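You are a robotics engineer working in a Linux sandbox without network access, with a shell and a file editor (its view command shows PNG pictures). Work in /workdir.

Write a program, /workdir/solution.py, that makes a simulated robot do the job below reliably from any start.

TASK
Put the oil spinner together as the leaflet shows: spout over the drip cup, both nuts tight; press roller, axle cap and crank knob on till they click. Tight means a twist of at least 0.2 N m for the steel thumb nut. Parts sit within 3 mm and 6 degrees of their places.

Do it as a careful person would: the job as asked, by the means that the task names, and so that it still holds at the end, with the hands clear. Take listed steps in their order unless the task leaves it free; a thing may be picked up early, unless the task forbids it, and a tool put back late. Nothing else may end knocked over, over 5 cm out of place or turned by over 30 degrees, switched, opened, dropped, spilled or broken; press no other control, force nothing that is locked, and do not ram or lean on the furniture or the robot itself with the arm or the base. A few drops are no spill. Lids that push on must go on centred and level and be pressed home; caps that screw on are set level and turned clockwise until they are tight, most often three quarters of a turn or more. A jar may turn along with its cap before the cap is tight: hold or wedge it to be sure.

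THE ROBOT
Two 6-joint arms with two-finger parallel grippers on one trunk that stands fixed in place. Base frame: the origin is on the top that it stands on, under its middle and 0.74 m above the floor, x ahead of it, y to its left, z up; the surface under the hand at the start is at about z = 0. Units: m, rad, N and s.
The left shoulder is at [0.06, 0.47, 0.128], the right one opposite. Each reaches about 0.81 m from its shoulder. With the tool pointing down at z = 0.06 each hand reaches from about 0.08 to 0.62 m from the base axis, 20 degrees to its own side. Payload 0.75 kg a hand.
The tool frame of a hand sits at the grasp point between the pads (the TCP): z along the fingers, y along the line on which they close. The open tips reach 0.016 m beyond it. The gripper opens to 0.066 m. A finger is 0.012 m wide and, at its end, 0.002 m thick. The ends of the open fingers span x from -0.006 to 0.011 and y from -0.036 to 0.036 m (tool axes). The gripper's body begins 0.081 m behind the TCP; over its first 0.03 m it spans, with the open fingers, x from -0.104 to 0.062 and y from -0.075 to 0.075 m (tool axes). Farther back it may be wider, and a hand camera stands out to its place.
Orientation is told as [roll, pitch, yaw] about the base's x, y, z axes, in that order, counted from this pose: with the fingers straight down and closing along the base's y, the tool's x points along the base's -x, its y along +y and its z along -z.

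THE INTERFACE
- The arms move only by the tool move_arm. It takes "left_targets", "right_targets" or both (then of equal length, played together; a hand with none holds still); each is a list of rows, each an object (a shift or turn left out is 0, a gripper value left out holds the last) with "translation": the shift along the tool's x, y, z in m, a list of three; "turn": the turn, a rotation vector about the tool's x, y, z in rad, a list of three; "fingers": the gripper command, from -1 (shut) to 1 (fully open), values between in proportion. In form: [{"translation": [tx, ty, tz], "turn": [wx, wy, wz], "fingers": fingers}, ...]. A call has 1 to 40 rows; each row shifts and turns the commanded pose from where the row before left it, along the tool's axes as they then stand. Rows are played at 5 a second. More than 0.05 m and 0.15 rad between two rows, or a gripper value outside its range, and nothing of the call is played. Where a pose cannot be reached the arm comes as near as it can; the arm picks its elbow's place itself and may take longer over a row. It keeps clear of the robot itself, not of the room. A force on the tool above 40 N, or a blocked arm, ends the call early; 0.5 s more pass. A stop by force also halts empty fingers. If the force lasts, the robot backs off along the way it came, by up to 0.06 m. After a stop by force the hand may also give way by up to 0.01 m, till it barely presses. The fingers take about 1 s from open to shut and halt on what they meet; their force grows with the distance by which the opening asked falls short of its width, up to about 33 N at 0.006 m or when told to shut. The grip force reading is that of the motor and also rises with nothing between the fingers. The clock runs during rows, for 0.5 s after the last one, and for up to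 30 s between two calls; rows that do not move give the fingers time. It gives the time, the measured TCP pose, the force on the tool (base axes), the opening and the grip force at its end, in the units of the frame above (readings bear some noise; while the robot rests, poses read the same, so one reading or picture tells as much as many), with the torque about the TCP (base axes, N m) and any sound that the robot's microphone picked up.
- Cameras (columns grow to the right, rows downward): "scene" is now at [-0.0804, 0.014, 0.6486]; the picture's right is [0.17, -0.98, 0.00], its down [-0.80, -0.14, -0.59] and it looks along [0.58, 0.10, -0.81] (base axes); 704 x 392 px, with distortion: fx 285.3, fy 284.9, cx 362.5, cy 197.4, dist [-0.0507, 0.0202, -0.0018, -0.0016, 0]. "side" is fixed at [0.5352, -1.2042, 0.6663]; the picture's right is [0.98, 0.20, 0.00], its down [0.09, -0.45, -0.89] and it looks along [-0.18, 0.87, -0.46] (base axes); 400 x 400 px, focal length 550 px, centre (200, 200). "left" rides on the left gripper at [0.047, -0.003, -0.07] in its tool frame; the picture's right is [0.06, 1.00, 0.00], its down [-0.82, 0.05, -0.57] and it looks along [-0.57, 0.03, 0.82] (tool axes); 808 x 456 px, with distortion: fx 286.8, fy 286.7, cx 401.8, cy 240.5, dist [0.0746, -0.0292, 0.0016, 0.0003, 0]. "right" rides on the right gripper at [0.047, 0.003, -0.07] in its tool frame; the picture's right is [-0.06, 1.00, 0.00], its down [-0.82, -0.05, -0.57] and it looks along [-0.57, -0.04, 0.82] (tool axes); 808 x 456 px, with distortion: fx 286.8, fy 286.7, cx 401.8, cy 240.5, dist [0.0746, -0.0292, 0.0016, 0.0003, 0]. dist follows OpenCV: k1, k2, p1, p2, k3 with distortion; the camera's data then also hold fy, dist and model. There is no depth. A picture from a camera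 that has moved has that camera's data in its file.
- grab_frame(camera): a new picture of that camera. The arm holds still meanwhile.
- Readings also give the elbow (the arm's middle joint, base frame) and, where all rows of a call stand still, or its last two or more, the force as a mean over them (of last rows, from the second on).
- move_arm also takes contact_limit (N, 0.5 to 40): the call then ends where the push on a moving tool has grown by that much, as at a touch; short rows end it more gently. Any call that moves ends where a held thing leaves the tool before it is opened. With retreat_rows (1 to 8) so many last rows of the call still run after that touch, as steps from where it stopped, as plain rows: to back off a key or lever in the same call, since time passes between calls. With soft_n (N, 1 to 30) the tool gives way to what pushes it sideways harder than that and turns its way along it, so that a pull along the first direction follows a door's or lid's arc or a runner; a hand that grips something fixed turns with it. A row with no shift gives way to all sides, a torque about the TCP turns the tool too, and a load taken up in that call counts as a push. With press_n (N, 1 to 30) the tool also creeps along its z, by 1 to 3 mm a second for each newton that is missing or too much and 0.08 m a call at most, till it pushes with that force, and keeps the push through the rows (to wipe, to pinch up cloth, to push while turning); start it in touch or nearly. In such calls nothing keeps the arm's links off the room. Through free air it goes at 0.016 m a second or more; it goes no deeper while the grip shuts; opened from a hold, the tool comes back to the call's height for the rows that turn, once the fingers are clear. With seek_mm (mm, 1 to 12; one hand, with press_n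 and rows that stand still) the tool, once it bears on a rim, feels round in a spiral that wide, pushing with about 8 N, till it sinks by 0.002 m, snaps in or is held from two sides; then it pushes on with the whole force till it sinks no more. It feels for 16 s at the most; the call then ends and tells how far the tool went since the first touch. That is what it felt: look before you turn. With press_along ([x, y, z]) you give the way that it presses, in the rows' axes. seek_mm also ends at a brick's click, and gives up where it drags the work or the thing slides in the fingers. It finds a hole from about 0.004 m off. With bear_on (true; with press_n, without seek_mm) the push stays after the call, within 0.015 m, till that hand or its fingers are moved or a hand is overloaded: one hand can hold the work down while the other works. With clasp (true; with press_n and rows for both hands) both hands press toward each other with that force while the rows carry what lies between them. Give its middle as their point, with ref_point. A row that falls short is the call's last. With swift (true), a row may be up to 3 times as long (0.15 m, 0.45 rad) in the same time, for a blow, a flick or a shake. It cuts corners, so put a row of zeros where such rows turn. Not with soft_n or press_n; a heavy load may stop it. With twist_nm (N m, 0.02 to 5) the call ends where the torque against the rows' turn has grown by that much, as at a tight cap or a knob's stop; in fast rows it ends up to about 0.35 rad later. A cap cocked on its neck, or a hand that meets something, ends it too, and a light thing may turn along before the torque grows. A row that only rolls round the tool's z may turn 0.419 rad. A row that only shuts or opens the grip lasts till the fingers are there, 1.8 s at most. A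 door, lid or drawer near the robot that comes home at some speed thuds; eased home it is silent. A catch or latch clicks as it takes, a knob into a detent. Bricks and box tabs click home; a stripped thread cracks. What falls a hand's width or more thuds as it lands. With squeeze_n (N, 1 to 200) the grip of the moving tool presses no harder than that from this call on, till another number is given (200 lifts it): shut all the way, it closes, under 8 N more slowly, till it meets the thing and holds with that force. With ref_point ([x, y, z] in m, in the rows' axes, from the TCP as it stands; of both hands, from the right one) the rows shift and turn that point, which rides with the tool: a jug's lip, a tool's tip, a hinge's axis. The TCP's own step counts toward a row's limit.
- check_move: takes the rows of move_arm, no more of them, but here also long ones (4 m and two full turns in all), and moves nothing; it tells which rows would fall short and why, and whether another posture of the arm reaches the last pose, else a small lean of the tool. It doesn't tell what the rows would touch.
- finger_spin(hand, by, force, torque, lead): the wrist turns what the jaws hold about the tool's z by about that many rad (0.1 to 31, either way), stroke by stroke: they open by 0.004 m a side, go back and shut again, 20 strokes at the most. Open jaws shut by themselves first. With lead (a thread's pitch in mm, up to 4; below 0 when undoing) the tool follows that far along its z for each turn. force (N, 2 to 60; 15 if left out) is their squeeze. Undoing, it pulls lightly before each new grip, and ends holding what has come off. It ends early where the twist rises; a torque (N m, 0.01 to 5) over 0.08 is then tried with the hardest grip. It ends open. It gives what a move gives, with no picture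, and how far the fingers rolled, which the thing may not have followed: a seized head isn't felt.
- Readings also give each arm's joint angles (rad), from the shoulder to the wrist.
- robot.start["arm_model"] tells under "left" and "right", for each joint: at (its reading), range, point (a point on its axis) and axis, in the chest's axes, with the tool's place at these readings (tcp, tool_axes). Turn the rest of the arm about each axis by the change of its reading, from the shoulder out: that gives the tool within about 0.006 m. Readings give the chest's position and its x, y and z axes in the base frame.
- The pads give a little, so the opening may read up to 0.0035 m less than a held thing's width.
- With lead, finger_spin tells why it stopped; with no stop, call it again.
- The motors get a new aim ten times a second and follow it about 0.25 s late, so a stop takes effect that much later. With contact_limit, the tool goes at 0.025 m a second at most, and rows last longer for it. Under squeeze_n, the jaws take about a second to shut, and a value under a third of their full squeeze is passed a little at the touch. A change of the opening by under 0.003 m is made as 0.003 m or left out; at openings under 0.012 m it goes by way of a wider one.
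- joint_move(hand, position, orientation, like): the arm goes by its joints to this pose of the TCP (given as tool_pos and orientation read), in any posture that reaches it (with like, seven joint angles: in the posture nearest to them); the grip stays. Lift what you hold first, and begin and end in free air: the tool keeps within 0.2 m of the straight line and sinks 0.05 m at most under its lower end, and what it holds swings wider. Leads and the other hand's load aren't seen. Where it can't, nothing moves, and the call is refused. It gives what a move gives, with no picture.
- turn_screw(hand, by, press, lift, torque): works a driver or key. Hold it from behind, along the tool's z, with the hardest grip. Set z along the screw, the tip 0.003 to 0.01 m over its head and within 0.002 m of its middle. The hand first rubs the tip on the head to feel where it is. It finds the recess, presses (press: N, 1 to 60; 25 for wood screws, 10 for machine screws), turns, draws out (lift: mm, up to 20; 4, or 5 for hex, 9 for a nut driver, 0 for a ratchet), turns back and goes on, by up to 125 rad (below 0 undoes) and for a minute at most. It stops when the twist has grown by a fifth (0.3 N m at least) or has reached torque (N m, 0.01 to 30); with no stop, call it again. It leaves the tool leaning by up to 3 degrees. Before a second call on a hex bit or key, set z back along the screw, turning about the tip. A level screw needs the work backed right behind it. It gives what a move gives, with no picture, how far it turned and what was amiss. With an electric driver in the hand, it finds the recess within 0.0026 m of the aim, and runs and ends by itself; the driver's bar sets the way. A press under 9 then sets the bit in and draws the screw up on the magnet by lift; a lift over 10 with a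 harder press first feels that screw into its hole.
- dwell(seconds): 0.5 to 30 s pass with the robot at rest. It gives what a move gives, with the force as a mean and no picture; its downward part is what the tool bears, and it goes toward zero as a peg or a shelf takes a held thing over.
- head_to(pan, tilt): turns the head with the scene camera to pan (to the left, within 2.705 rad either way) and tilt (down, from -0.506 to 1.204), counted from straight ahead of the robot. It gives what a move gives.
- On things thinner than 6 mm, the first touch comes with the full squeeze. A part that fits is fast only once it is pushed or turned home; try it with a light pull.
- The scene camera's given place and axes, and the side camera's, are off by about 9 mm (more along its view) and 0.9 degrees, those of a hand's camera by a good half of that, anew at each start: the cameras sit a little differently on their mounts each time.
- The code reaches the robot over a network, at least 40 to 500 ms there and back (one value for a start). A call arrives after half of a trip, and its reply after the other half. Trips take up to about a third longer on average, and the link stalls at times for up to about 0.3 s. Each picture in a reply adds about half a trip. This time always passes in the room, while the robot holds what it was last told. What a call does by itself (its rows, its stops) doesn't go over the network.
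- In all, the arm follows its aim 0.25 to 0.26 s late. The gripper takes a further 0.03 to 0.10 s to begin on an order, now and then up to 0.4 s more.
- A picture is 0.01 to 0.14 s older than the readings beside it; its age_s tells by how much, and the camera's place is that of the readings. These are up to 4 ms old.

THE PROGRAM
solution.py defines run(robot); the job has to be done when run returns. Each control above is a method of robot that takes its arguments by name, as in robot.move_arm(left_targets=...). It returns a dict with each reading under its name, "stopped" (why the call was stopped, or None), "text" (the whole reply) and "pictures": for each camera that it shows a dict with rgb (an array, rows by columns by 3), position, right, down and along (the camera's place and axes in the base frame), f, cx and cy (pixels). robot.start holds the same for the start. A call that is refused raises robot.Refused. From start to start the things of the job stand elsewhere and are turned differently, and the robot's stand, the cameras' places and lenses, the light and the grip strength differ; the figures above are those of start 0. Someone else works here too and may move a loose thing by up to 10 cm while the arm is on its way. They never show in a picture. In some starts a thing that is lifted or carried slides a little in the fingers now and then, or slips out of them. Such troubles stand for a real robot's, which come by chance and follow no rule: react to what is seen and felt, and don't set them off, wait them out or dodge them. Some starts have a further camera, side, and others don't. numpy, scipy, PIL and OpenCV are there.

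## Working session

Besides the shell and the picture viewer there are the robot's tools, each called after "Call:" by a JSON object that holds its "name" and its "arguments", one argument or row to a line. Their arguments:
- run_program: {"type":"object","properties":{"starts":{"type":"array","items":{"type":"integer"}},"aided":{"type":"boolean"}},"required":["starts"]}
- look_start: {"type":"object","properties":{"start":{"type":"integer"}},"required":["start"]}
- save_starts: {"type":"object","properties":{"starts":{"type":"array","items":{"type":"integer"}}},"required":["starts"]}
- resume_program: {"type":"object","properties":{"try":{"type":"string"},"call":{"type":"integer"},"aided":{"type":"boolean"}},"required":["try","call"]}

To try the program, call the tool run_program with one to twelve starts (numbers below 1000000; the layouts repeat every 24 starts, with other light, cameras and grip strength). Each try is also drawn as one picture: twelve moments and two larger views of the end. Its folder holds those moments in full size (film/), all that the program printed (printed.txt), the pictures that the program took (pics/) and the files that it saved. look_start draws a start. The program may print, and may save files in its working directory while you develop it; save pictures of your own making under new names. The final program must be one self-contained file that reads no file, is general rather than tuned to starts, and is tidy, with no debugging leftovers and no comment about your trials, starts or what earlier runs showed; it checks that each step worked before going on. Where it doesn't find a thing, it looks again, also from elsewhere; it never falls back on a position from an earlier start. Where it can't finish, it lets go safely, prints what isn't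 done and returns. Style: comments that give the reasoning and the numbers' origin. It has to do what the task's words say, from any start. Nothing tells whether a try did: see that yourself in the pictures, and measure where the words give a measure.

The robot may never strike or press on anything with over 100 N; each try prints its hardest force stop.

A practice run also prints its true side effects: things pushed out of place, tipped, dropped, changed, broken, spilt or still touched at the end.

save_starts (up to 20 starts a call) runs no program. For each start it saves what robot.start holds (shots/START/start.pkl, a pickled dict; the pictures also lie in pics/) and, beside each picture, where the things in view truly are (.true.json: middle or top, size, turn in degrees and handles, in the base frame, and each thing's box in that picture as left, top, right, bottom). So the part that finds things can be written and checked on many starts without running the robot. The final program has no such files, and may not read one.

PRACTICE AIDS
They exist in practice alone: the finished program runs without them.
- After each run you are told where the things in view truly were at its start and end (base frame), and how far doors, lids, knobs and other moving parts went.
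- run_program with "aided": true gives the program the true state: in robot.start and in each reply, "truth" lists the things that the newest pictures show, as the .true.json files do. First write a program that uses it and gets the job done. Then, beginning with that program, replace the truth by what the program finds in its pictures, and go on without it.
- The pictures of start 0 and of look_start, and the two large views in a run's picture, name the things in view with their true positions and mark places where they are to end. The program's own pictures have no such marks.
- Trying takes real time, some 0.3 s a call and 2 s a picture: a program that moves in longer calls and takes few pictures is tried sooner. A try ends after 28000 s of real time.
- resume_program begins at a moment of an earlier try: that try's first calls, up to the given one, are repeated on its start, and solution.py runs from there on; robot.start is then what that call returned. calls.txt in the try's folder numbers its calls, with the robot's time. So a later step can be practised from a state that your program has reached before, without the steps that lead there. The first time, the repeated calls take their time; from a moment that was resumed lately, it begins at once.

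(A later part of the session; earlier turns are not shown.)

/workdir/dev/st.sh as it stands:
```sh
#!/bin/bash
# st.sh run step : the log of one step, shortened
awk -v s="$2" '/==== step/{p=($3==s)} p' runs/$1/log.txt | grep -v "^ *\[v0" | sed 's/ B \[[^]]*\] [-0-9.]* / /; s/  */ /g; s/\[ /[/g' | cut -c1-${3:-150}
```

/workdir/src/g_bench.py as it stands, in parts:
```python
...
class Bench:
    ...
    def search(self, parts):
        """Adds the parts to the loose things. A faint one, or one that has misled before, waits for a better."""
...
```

View /workdir/runs/056_start90/film.png

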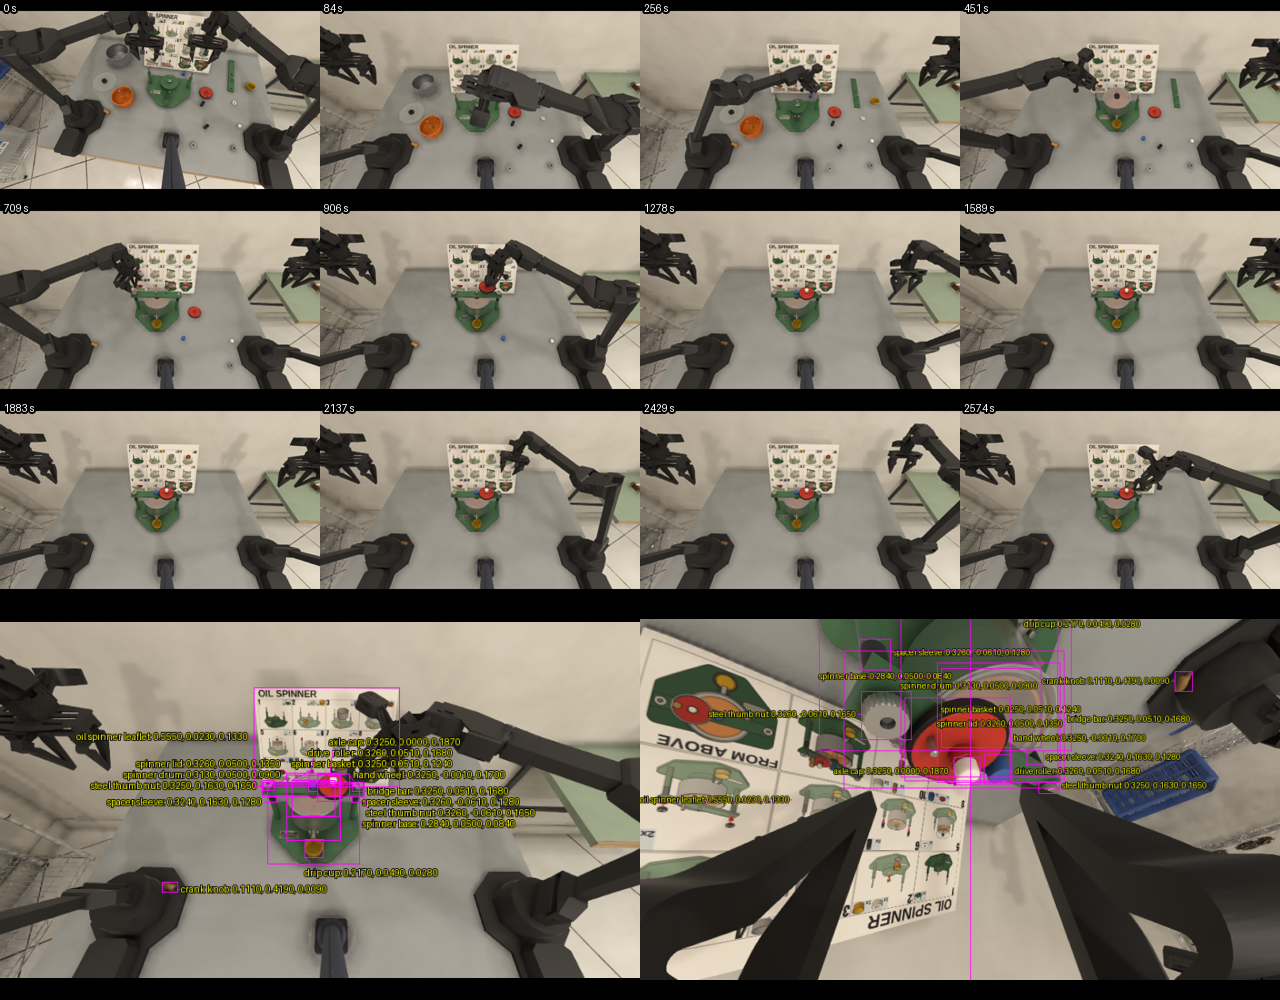

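```bash
cd /workdir; dev/st.sh 056_start65 7 170 | grep -v "^ *rest" | head -70; echo; dev/st.sh 056_start42 11 170 | grep -v "^ *rest" | head -60
```

```text
==== step 7 call 321 time 577.90 cpu 71.40
chain bridge bar 3.07 [('right', np.int64(44))]
move bridge bar right True 30.00
measure bridge bar 0.89 [0.34 0.94 -0.67]
measure bridge bar 0.79 [-0.22 -1.09 0.38]
gripped bridge bar 35.60 30.70
 T [350.46 74.35 21. ] tilt 0 yaw -9.00 [0.0, 0.041] inhand err [1.37 0.96 0.83]
grip bridge bar 0.87 210 [-0.09 -0.07 -0.22 0.69 0.04 -0.24] free 0.89 [-0. 0.01 -0. 0.13 0. -0.13]
 T [-1.09 1.57 211. ] tilt 0 yaw 0.00 [0.189, 0.232] inhand err [-0.22 1.79 0.29]
slip? bridge bar 0.87 0.26 [-0.07 -0.14 0.08 -0.14 -0. 0.1 ] 35.60 votes 210 0 0 0
base 0.00 0 [0. -0. 0. 0.] 0.00
 drift 0.43 68 [1.45 -0.94 0.03]
 off [-0.08 -0.32 -0.31 -0.56 0.49 42.15]
 T [-1.09 1.57 211. ] tilt 0 yaw 0.00 [0.189, 0.232] inhand err [-0.22 1.79 0.29]
spot 0.67 0.67
 T [1.17 3.27 196. ] tilt 1 yaw 0.00 [0.174, 0.218] inhand err [0.63 1.1 0.33]
slip? bridge bar 0.88 0.30 [-0.11 -0.16 0.1 -0.22 0.01 0.18] 35.60 votes 210 0 0 0
base 0.00 0 [0. -0. 0. 0.] 0.00
 drift 0.50 70 [1.73 -0.76 -0.26]
 off [-0.08 -0.64 -0.41 1.04 1.47 27.1 ]
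settled 0.59 2.44
in -4.11 [0.41 0.34 -0.38 1.04 0.26 19.89] [9.7, 15.4, 1.5]
in2 -8.97 [0.21 0.52 -0.26 0.53 -0.02 15.03] [2.5, 3.3, 4.7]
down [0.45 1.51 -0.37 -0.14 0.49 14.96] [5.2, 5.0, 18.3]
JIGGLE 0.00 [-0.37 -0.32 0.4 0.42 -0.4 14.27] [-13.1, -16.0, -4.2]
JIGGLE 135.00 [1.23 0.99 -1.22 -0.13 2.37 14.92] [12.8, 14.7, 6.3]
JIGGLE 270.00 [-1.27 -0.02 0.38 -0.14 -0.18 11.76] [-12.2, -14.7, -3.7]
JIGGLE 405.00 [1.68 0.79 -0.91 1.18 0.66 8.99] [13.1, 17.4, 4.5]
JIGGLE 540.00 [-2.13 -0.24 0.19 0.22 0.26 8.79] [-16.6, -22.3, -1.6]
JIGGLE 675.00 [3.2 1.46 -0.71 0.82 -0.17 9.41] [15.2, 20.9, 4.9]
JIGGLE 810.00 [-3.64 -0.89 0.32 0.31 0.13 9.04] [-11.5, -13.2, 1.4]
JIGGLE 945.00 [4.23 1.58 -1.02 0.08 0.54 9.6 ] [13.0, 14.4, 3.4]
JIGGLE 1080.00 [-4.09 -0.46 0.27 1.13 -0.08 8.23] [-14.3, -16.2, -3.8]
JIGGLE 1215.00 [4.59 1.24 -1.07 -0.16 1.52 9.68] [10.4, 13.9, 6.9]
JIGGLE 1350.00 [-4.43 -0.28 0.36 0.31 -0.61 8.48] [-13.4, -16.1, -1.9]
JIGGLE 1485.00 [5.27 1.51 -0.91 0.76 0.18 9.54] [12.2, 15.6, 4.7]
MISHAP the bridge bar does not go all the way down 
 T [419.84 -21.24 95. ] tilt 3 yaw 262.00 [0.067, 0.123] inhand err [0.68 0.39 0.32]
slip? bridge bar 0.77 6.51 [0.09 -3.45 0.68 -1.48 0.02 0.66] 35.60 votes 210 120 10 85
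SLIPPED
 T [419.84 -21.24 94. ] tilt 0 yaw 262.00 [0.073, 0.116] inhand err [-0.44 0.74 -0.77]
slip? bridge bar 0.76 0.39 [-0.28 -0. 0.14 -0.19 -0.03 0.1 ] 35.60 votes 207 0 0 0
measure bridge bar 0.84 [-0.93 1.61 -0.29]
spot 0.72 0.72
base 0.63 551 [-0.02 0.23 -0. -0.25] 0.23
measure bridge bar 0.92 [-1.6 0.04 0.11]
orient bridge bar [0.71] -0.74
chain bridge bar 5.43 [('right', np.int64(69))]
move bridge bar right True 37.00
measure bridge bar 0.94 [0.9 0.11 0.51]
measure bridge bar 0.73 [-1.71 0.15 0.03]
gripped bridge bar 35.60 31.50
 T [416.15 -18.7 21. ] tilt 0 yaw -98.00 [0.0, 0.043] inhand err [4.18 1.22 0.14]
grip bridge bar 0.80 167 [-0.06 -0.31 -0.07 -1.86 0.05 0.05] free 0.80 [-0.01 -0.02 0. -0.11 0.01 0.11]
 T [-1.09 1.57 209. ] tilt 0 yaw 0.00 [0.189, 0.23] inhand err [0.15 1.37 -0.75]
slip? bridge bar 0.83 1.36 [0.13 -0.12 0.12 -0.5 -0.09 0.44] 35.60 votes 171 8 0 8
base 0.00 0 [0. -0. 0. 0.] 0.00
 drift 0.29 31 [0.69 0.09 0.21]
 off [0.1 -0.03 -0.12 0.12 1.68 41.03]
 T [-1.09 1.57 210. ] tilt 0 yaw 0.00 [0.189, 0.23] inhand err [0.15 1.37 0.25]
spot 0.66 0.66
 T [-1.23 0.58 195. ] tilt 0 yaw 0.00 [0.174, 0.217] inhand err [0.25 1.48 -0.65]
slip? bridge bar 0.86 1.35 [0.13 -0.1 0.1 -0.49 -0.08 0.46] 35.60 votes 171 8 0 8
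base 0.00 0 [0. -0. 0. 0.] 0.00
 drift 0.40 40 [1.1 -0.27 0.22]
 off [-0.12 -0.26 0.05 0.04 0.45 27.18]
settled 0.31 3.15
in -8.19 [0.07 -0.06 0.02 0.55 -0.12 15.81] [13.6, 19.6, 2.5]
down [0.06 -0.11 -0.17 0.74 0.01 0.23] [5.7, 5.2, 11.6]
 T [-1.23 0.58 169. ] tilt 0 yaw 0.00 [0.148, 0.189] 

==== step 11 call 433 time 848.00 cpu 78.95
chain drive roller 2.76 [('left', np.int64(4))]
move drive roller left True 0.00
measure drive roller 0.94 [0.51 -0.81 0.04]
 hole [0. -1.]
measure drive roller 0.83 [0.3 -0.29 0.12]
 hole [0. -1.]
gripped drive roller 20.80 33.10
 T [111. -207. 9.] tilt 0 yaw 57.00 [0.0, 0.018] inhand err [-0.98 0.91 -0.22]
grip drive roller 0.93 72 [0.02 -0.04 -0. 0.49 -0.01 -0.2 ] free 0.99 [0.25 -0.56 0. 0.13 0. -0.27]
 T [1. -1. 200.] tilt 0 yaw -3.00 [0.191, 0.209] inhand err [-0.01 -0.43 -0.36]
 wide 0.72 0.75 [-0.08 2.76 0. -0.18 0.02 0.63]
slip? drive roller 0.72 0.50 [0.07 -0.39 0.01 0.34 0.05 -0.43] 20.80 votes 71 0 0 0
base 0.80 15 [0.1 0.49 0.04 -0. ] 0.54
 drift 0.44 348 [0.29 -0.09 0.04]
 off [-0.05 -0.31 0.13 -1.17 -0.83 32.35]
 T [1. -1. 200.] tilt 0 yaw -3.00 [0.191, 0.209] inhand err [-0.01 -0.43 -0.36]
spot 0.63 0.63
 T [0. 1. 188.] tilt 0 yaw -3.00 [0.179, 0.197] inhand err [0.27 0.46 -0.62]
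 wide 0.71 0.76 [-0.79 2.87 0.01 -0.23 0.01 0.78]
slip? drive roller 0.71 0.60 [-0.41 -0.6 0.01 0.34 0.05 -0.38] 20.80 votes 71 0 0 0
base 0.78 9 [0.06 0.35 0.32 -0.01] 0.56
 drift 0.53 321 [0.56 -0.06 0.25]
 off [-0.2 -0.02 0.11 0.62 -0.58 20.64]
settled 0.44 4.47
in -3.60 [-0.49 -0.3 -0.04 -0.55 -0.63 9.4 ] [12.9, -19.7, 10.0]
in2 -4.29 [-0.78 -0.7 -0.07 -0.4 -0.41 8.71] [3.4, -4.1, 17.2]
BLOCKED
 T [0. 1. 185.] tilt 2 yaw -3.00 [0.175, 0.194] inhand err [-0.21 -0.36 -0.07]
 wide 0.71 0.72 [-0.34 1.75 -0. -0.47 -0.03 0.94]
slip? drive roller 0.71 0.75 [-0.33 1.46 0. -0.48 -0.03 0.94] 20.80 votes 71 4 0 0
base 0.80 10 [0.05 0.14 0.18 -0.01] 0.32
 drift 0.47 325 [0.29 -0.08 -0.14]
 off [0.36 0.16 0.11 1.12 0.43 17.12]
settled 0.68 4.07
in -4.08 [-0.37 -0.3 -0.15 0.23 -0.17 8.92] [13.6, -19.6, 9.1]
in2 -5.99 [-0.49 -0.36 0.11 1.04 0.52 7.01] [5.8, -7.0, 19.7]
down [-0.49 -0.47 0.11 1.28 0.52 6.73] [2.9, 0.0, 14.3]
JIGGLE 0.00 [-0.1 0.21 0.66 1.38 0.24 7.1 ] [-11.4, 16.0, 2.7]
JIGGLE 135.00 [-0.86 -1.08 -1.07 0.71 1.6 6.56] [13.3, -19.4, 10.1]
JIGGLE 270.00 [0.06 0.49 0.78 0.37 0.5 6.78] [-12.8, 20.7, 0.1]
JIGGLE 405.00 [-0.97 -0.84 -1.18 1.03 0.57 6.71] [12.6, -18.5, 10.9]
JIGGLE 540.00 [0.04 -0.04 1.17 0.02 0.59 6.84] [-9.2, 15.4, 0.8]
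JIGGLE 675.00 [-0.1 -0.05 -1.07 1.84 0.66 5.83] [6.1, -7.3, 21.7]
JIGGLE 810.00 [-0.92 -0.61 1.16 1.45 2.01 5.8 ] [6.1, -11.1, 3.8]
JIGGLE 945.00 [0.59 0.23 -1.21 0.27 1.08 5.29] [-12.8, 21.7, -2.6]
press 3.97 [-0.68 -0.49 0.6 0.82 1.35 5.01] [10.7, -15.9, 10.1]
press 8.00 [-0.9 -0.71 0.29 0.83 1.29 4.11] [4.6, -3.3, 18.7]
press 12.05 [-0.78 -0.6 0.29 0.69 1.44 3.01] [-7.7, 14.4, 9.8]
press 16.09 [-0.78 -0.6 0.28 0.79 0.64 1.7 ] [1.8, -0.2, 20.0]
press 20.13 [-0.37 -0.19 0.01 0.09 1.29 -0.09] [-8.8, 12.4, 13.6]
 >> 469 move_arm heard: snap
press 24.15 [-0.37 -0.19 -0. -0.12 0.09 -1.6 ] [-6.4, 9.8, 16.8]
 T [1. 0. 168.] tilt 0 yaw -13.00 [0.159, 0.177] 
base 0.94 17 [0.09 0.36 -0.01 0.01] 0.39
 heights 0.85 0.87 2.33 2.84
seated drive roller 0.79 0.85 110 [0.13 0.44 -0. 0.22 0.5 2.33]
```

```bash
cd /workdir; dev/st.sh 056_start66 13 190 | grep -v "^ *rest" | head -45; echo; dev/st.sh 056_start42 13 190 | grep -v "^ *rest" | head -24
```

```text
==== step 13 call 489 time 945.10 cpu 85.57
orient hand wheel [0.74] 0.44
wheel True [0. 0. -1.6 -0.19 -0.55 -0.53]
measure crank knob 0.84 [0.18 -0.73 -0.03]
 hole [1. 0.]
orient crank knob [1.] 0.00
awkward crank knob inf 5.10 34.00 [0. 0. 5.]
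measure crank knob 0.93 [-0.63 0.16 -0.02]
 hole [1. 0.]
 >> 497 move_arm left hand out of reach, approached as far as the arm can: row 5 (row 5: the arm would meet the robot's body; short by 0.005 m and 0.0 rad)
measure crank knob 0.89 [0.42 -0.14 0.02]
 hole [1. 0.]
 >> 499 move_arm left hand out of reach, approached as far as the arm can: row 1 (row 1: the arm would meet the robot's body; short by 0.013 m and 0.017 rad)
 >> 500 move_arm left hand out of reach, approached as far as the arm can: row 1 (row 1: the arm would meet the robot's body; short by 0.012 m and 0.017 rad)
 >> 501 move_arm left hand out of reach, approached as far as the arm can: row 1 (row 1: the arm would meet the robot's body; short by 0.012 m and 0.017 rad)
 >> 502 move_arm left hand out of reach, approached as far as the arm can: row 1 (row 1: the arm would meet the robot's body; short by 0.011 m and 0.017 rad)
 settle 4 [0.1 0.03 -0.18 2.42 3.19 -3.28] [-91.02 -81.5 134.11 10.87 69.94 -165.47] [0.59 0.4 1.06 0.61 -0.99 0.21] [-0.4, -1.9, 4.9]
 >> 503 move_arm left hand out of reach, approached as far as the arm can: row 1 (row 1: the arm would meet the robot's body; short by 0.011 m and 0.017 rad)
 settle 5 [0.08 -0.01 -0.21 2.43 2.97 -2.88] [-90.97 -81.44 134.15 10.85 69.83 -165.44] [0.71 0.44 1.25 0.73 -1.22 0.27] [-1.5, -1.5, 4.6]
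 >> 504 move_arm left hand out of reach, approached as far as the arm can: row 1 (row 1: the arm would meet the robot's body; short by 0.011 m and 0.017 rad)
 settle 6 [-0.03 0.03 -0.21 2.32 2.85 -2.78] [-90.98 -81.34 134.13 10.88 69.87 -165.48] [0.83 0.46 1.3 0.85 -1.3 0.34] [-1.0, -0.5, 4.6]
MISHAP the hand does not get to the crank knob 
spot 0.64 0.64
base 0.71 454 [0.15 0.18 0.14 -0.05] 0.46
orient hand wheel [0.75] 0.47
wheel True [-0. 0. -0.24 -0.18 -0.45 -0.72]
awkward crank knob inf 5.50 -38.00 [0. 0. 5.]
measure crank knob 0.92 [0.24 -0.62 -0.04]
 hole [0.59 0. ]
measure crank knob 0.90 [-0.15 -0.31 -0.06]
 hole [0. 0.]
gripped crank knob 17.00 30.10
 T [-312. -218. 9.] tilt 90 yaw 247.00 [0.0, 0.018] inhand err [1.87 1.13 0.14]
grip crank knob 0.91 101 [0.03 -0.11 -0.26 -0.45 -0.14 -0.03] free 0.93 [0.36 -0.64 -0.54 0.15 0.19 -0.21]
 T [-191. -236. 64.] tilt 90 yaw 264.00 [0.055, 0.073] inhand err [1.2 1.48 0.62]
slip? crank knob 0.92 0.45 [-0.15 1.2 0.27 -0.53 -0.09 1.09] 17.00 votes 101 0 0 0
measure crank knob 0.76 [-0.52 -0.68 -0.05]
 hole [0. 0.]
chain crank knob 17.84 [('left', np.int64(25)), ('right', np.int64(27))]
move crank knob left False -0.00
measure crank knob 0.79 [0.03 0.37 -0.01]
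 hole [0. 0.]
measure crank knob 0.69 [-0.31 -0.38 0.02]
 hole [0. -1.]
gripped crank knob 16.50 29.90

==== step 13 call 500 time 958.40 cpu 86.88
orient hand wheel [0.83] 0.39
wheel True [0. 0. 0.36 0.62 -0.5 -0.52]
measure crank knob 0.90 [0.04 -0.62 -0.02]
 hole [1. 0.]
orient crank knob [1.] 0.00
awkward crank knob inf 5.14 34.00 [0. 0. 5.]
measure crank knob 0.94 [-0.57 -0.35 -0.02]
 hole [1. 0.]
 >> 508 move_arm left hand out of reach, approached as far as the arm can: row 5 (row 5: the arm would meet the robot's body; short by 0.004 m and 0.0 rad)
measure crank knob 0.89 [0.31 0.11 -0.03]
 hole [1. 0.]
 >> 510 move_arm left hand out of reach, approached as far as the arm can: row 1 (row 1: the arm would meet the robot's body; short by 0.011 m and 0.017 rad)
 >> 511 move_arm left hand out of reach, approached as far as the arm can: row 1 (row 1: the arm would meet the robot's body; short by 0.011 m and 0.017 rad)
 >> 512 move_arm left hand out of reach, approached as far as the arm can: row 1 (row 1: the arm would meet the robot's body; short by 0.01 m and 0.017 rad)
 >> 513 move_arm left hand out of reach, approached as far as the arm can: row 1 (row 1: the arm would meet the robot's body; short by 0.006 m and 0.035 rad)
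 settle 4 [0.13 -0.21 -0.43 1.02 2.45 -2.91] [-90.45 -81.67 134.39 10.76 69.7 -164.87] [0.22 0.74 0.7 0.42 -0.94 -0.27] [-0.6, -1.2, 4.8]
 >> 514 move_arm left hand out of reach, approached as far as the arm can: row 1 (row 1: the arm would meet the robot's body; short by 0.006 m and 0.035 rad)
 settle 5 [0.03 -0.16 -0.43 1.3 2.03 -2.91] [-90.56 -81.64 134.42 10.73 69.76 -164.97] [0.36 0.98 0.7 0.43 -1.01 -0.33] [-0.2, -0.9, 5.0]
 >> 515 move_arm left hand out of reach, approached as far as the arm can: row 1 (row 1: the arm would meet the robot's body; short by 0.005 m and 0.017 rad)
 settle 6 [0.24 -0.26 -0.43 1.23 2.36 -2.5 ] [-90.47 -81.7 134.48 10.72 69.53 -164.88] [0.46 1.23 0.7 0.46 -1.03 -0.41] [-0.5, -2.5, 5.8]
gripped crank knob 17.00 33.20
 T [-312. -218. 9.] tilt 90 yaw 64.00 [0.0, 0.018] inhand err [0.68 1.13 0.07]
grip crank knob 0.88 77 [0.02 0.04 0.16 -0.28 -0.1 0.02] free 0.91 [0.1 0.06 0.18 0.02 0.06 -0.06]
```

```bash
cd /workdir; python - <<'EOF'
import glob,re,numpy as np
for f in sorted(glob.glob('runs/0[345]*/log.txt')):
    step=None;cur=[]
    L=open(f).read().split('\n')
    for i,l in enumerate(L+['end']):
        if l.startswith('==== step'): step=l.split()[2]
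        if l.startswith('JIGGLE'):
            v=[float(x) for x in re.search(r'\[([^\]]*)\]',l).group(1).split()];cur.append(v)
        elif cur and not l.startswith(' >>'):
            a=np.array(cur)
            if len(a)>=4: print(f[5:17],step,len(a),'maxlean %.1f'%abs(a[:,:2]).max(),'h',' '.join('%.0f'%h for h in a[:,5]),'|',l[:40])
            cur=[]
EOF
```

```text
031_start5/l 7 8 maxlean 1.2 h 10 11 10 10 10 10 10 10 | MISHAP the bridge bar does not go all th
031_start7/l 4 5 maxlean 0.6 h 4 3 4 4 3 |       T [ -1.   0. 135.] tilt 0 yaw -255
039_start1/l 4 8 maxlean 0.6 h 4 4 3 4 3 3 3 3 |       T [  1.   0. 135.] tilt 0 yaw -85.
040_start8/l 7 4 maxlean 0.8 h 11 10 8 1 |       T [ -0.28   0.01 169.  ] tilt 0 ya
043_start3/l 7 8 maxlean 1.7 h 15 15 14 14 14 14 14 14 | MISHAP the bridge bar does not go all th
043_start3/l 7 8 maxlean 0.8 h 15 15 15 9 9 9 9 9 | MISHAP the bridge bar does not go all th
043_start3/l 7 8 maxlean 1.4 h 16 16 16 16 16 16 16 16 | MISHAP the bridge bar does not go all th
043_start3/l 7 5 maxlean 0.9 h 5 6 5 5 2 |       T [ -1.   0. 169.] tilt 0 yaw 0.00
049_start61/ 4 5 maxlean 0.8 h 4 3 4 4 2 |       T [  1.2   -0.91 135.  ] tilt 0 ya
056_start42/ 11 8 maxlean 1.1 h 7 7 7 7 7 6 6 5 | press 3.97 [-0.68 -0.49  0.6   0.82  1.3
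056_start65/ 7 12 maxlean 5.3 h 14 15 12 9 9 9 9 10 8 10 8 10 | MISHAP the bridge bar does not go all th
```

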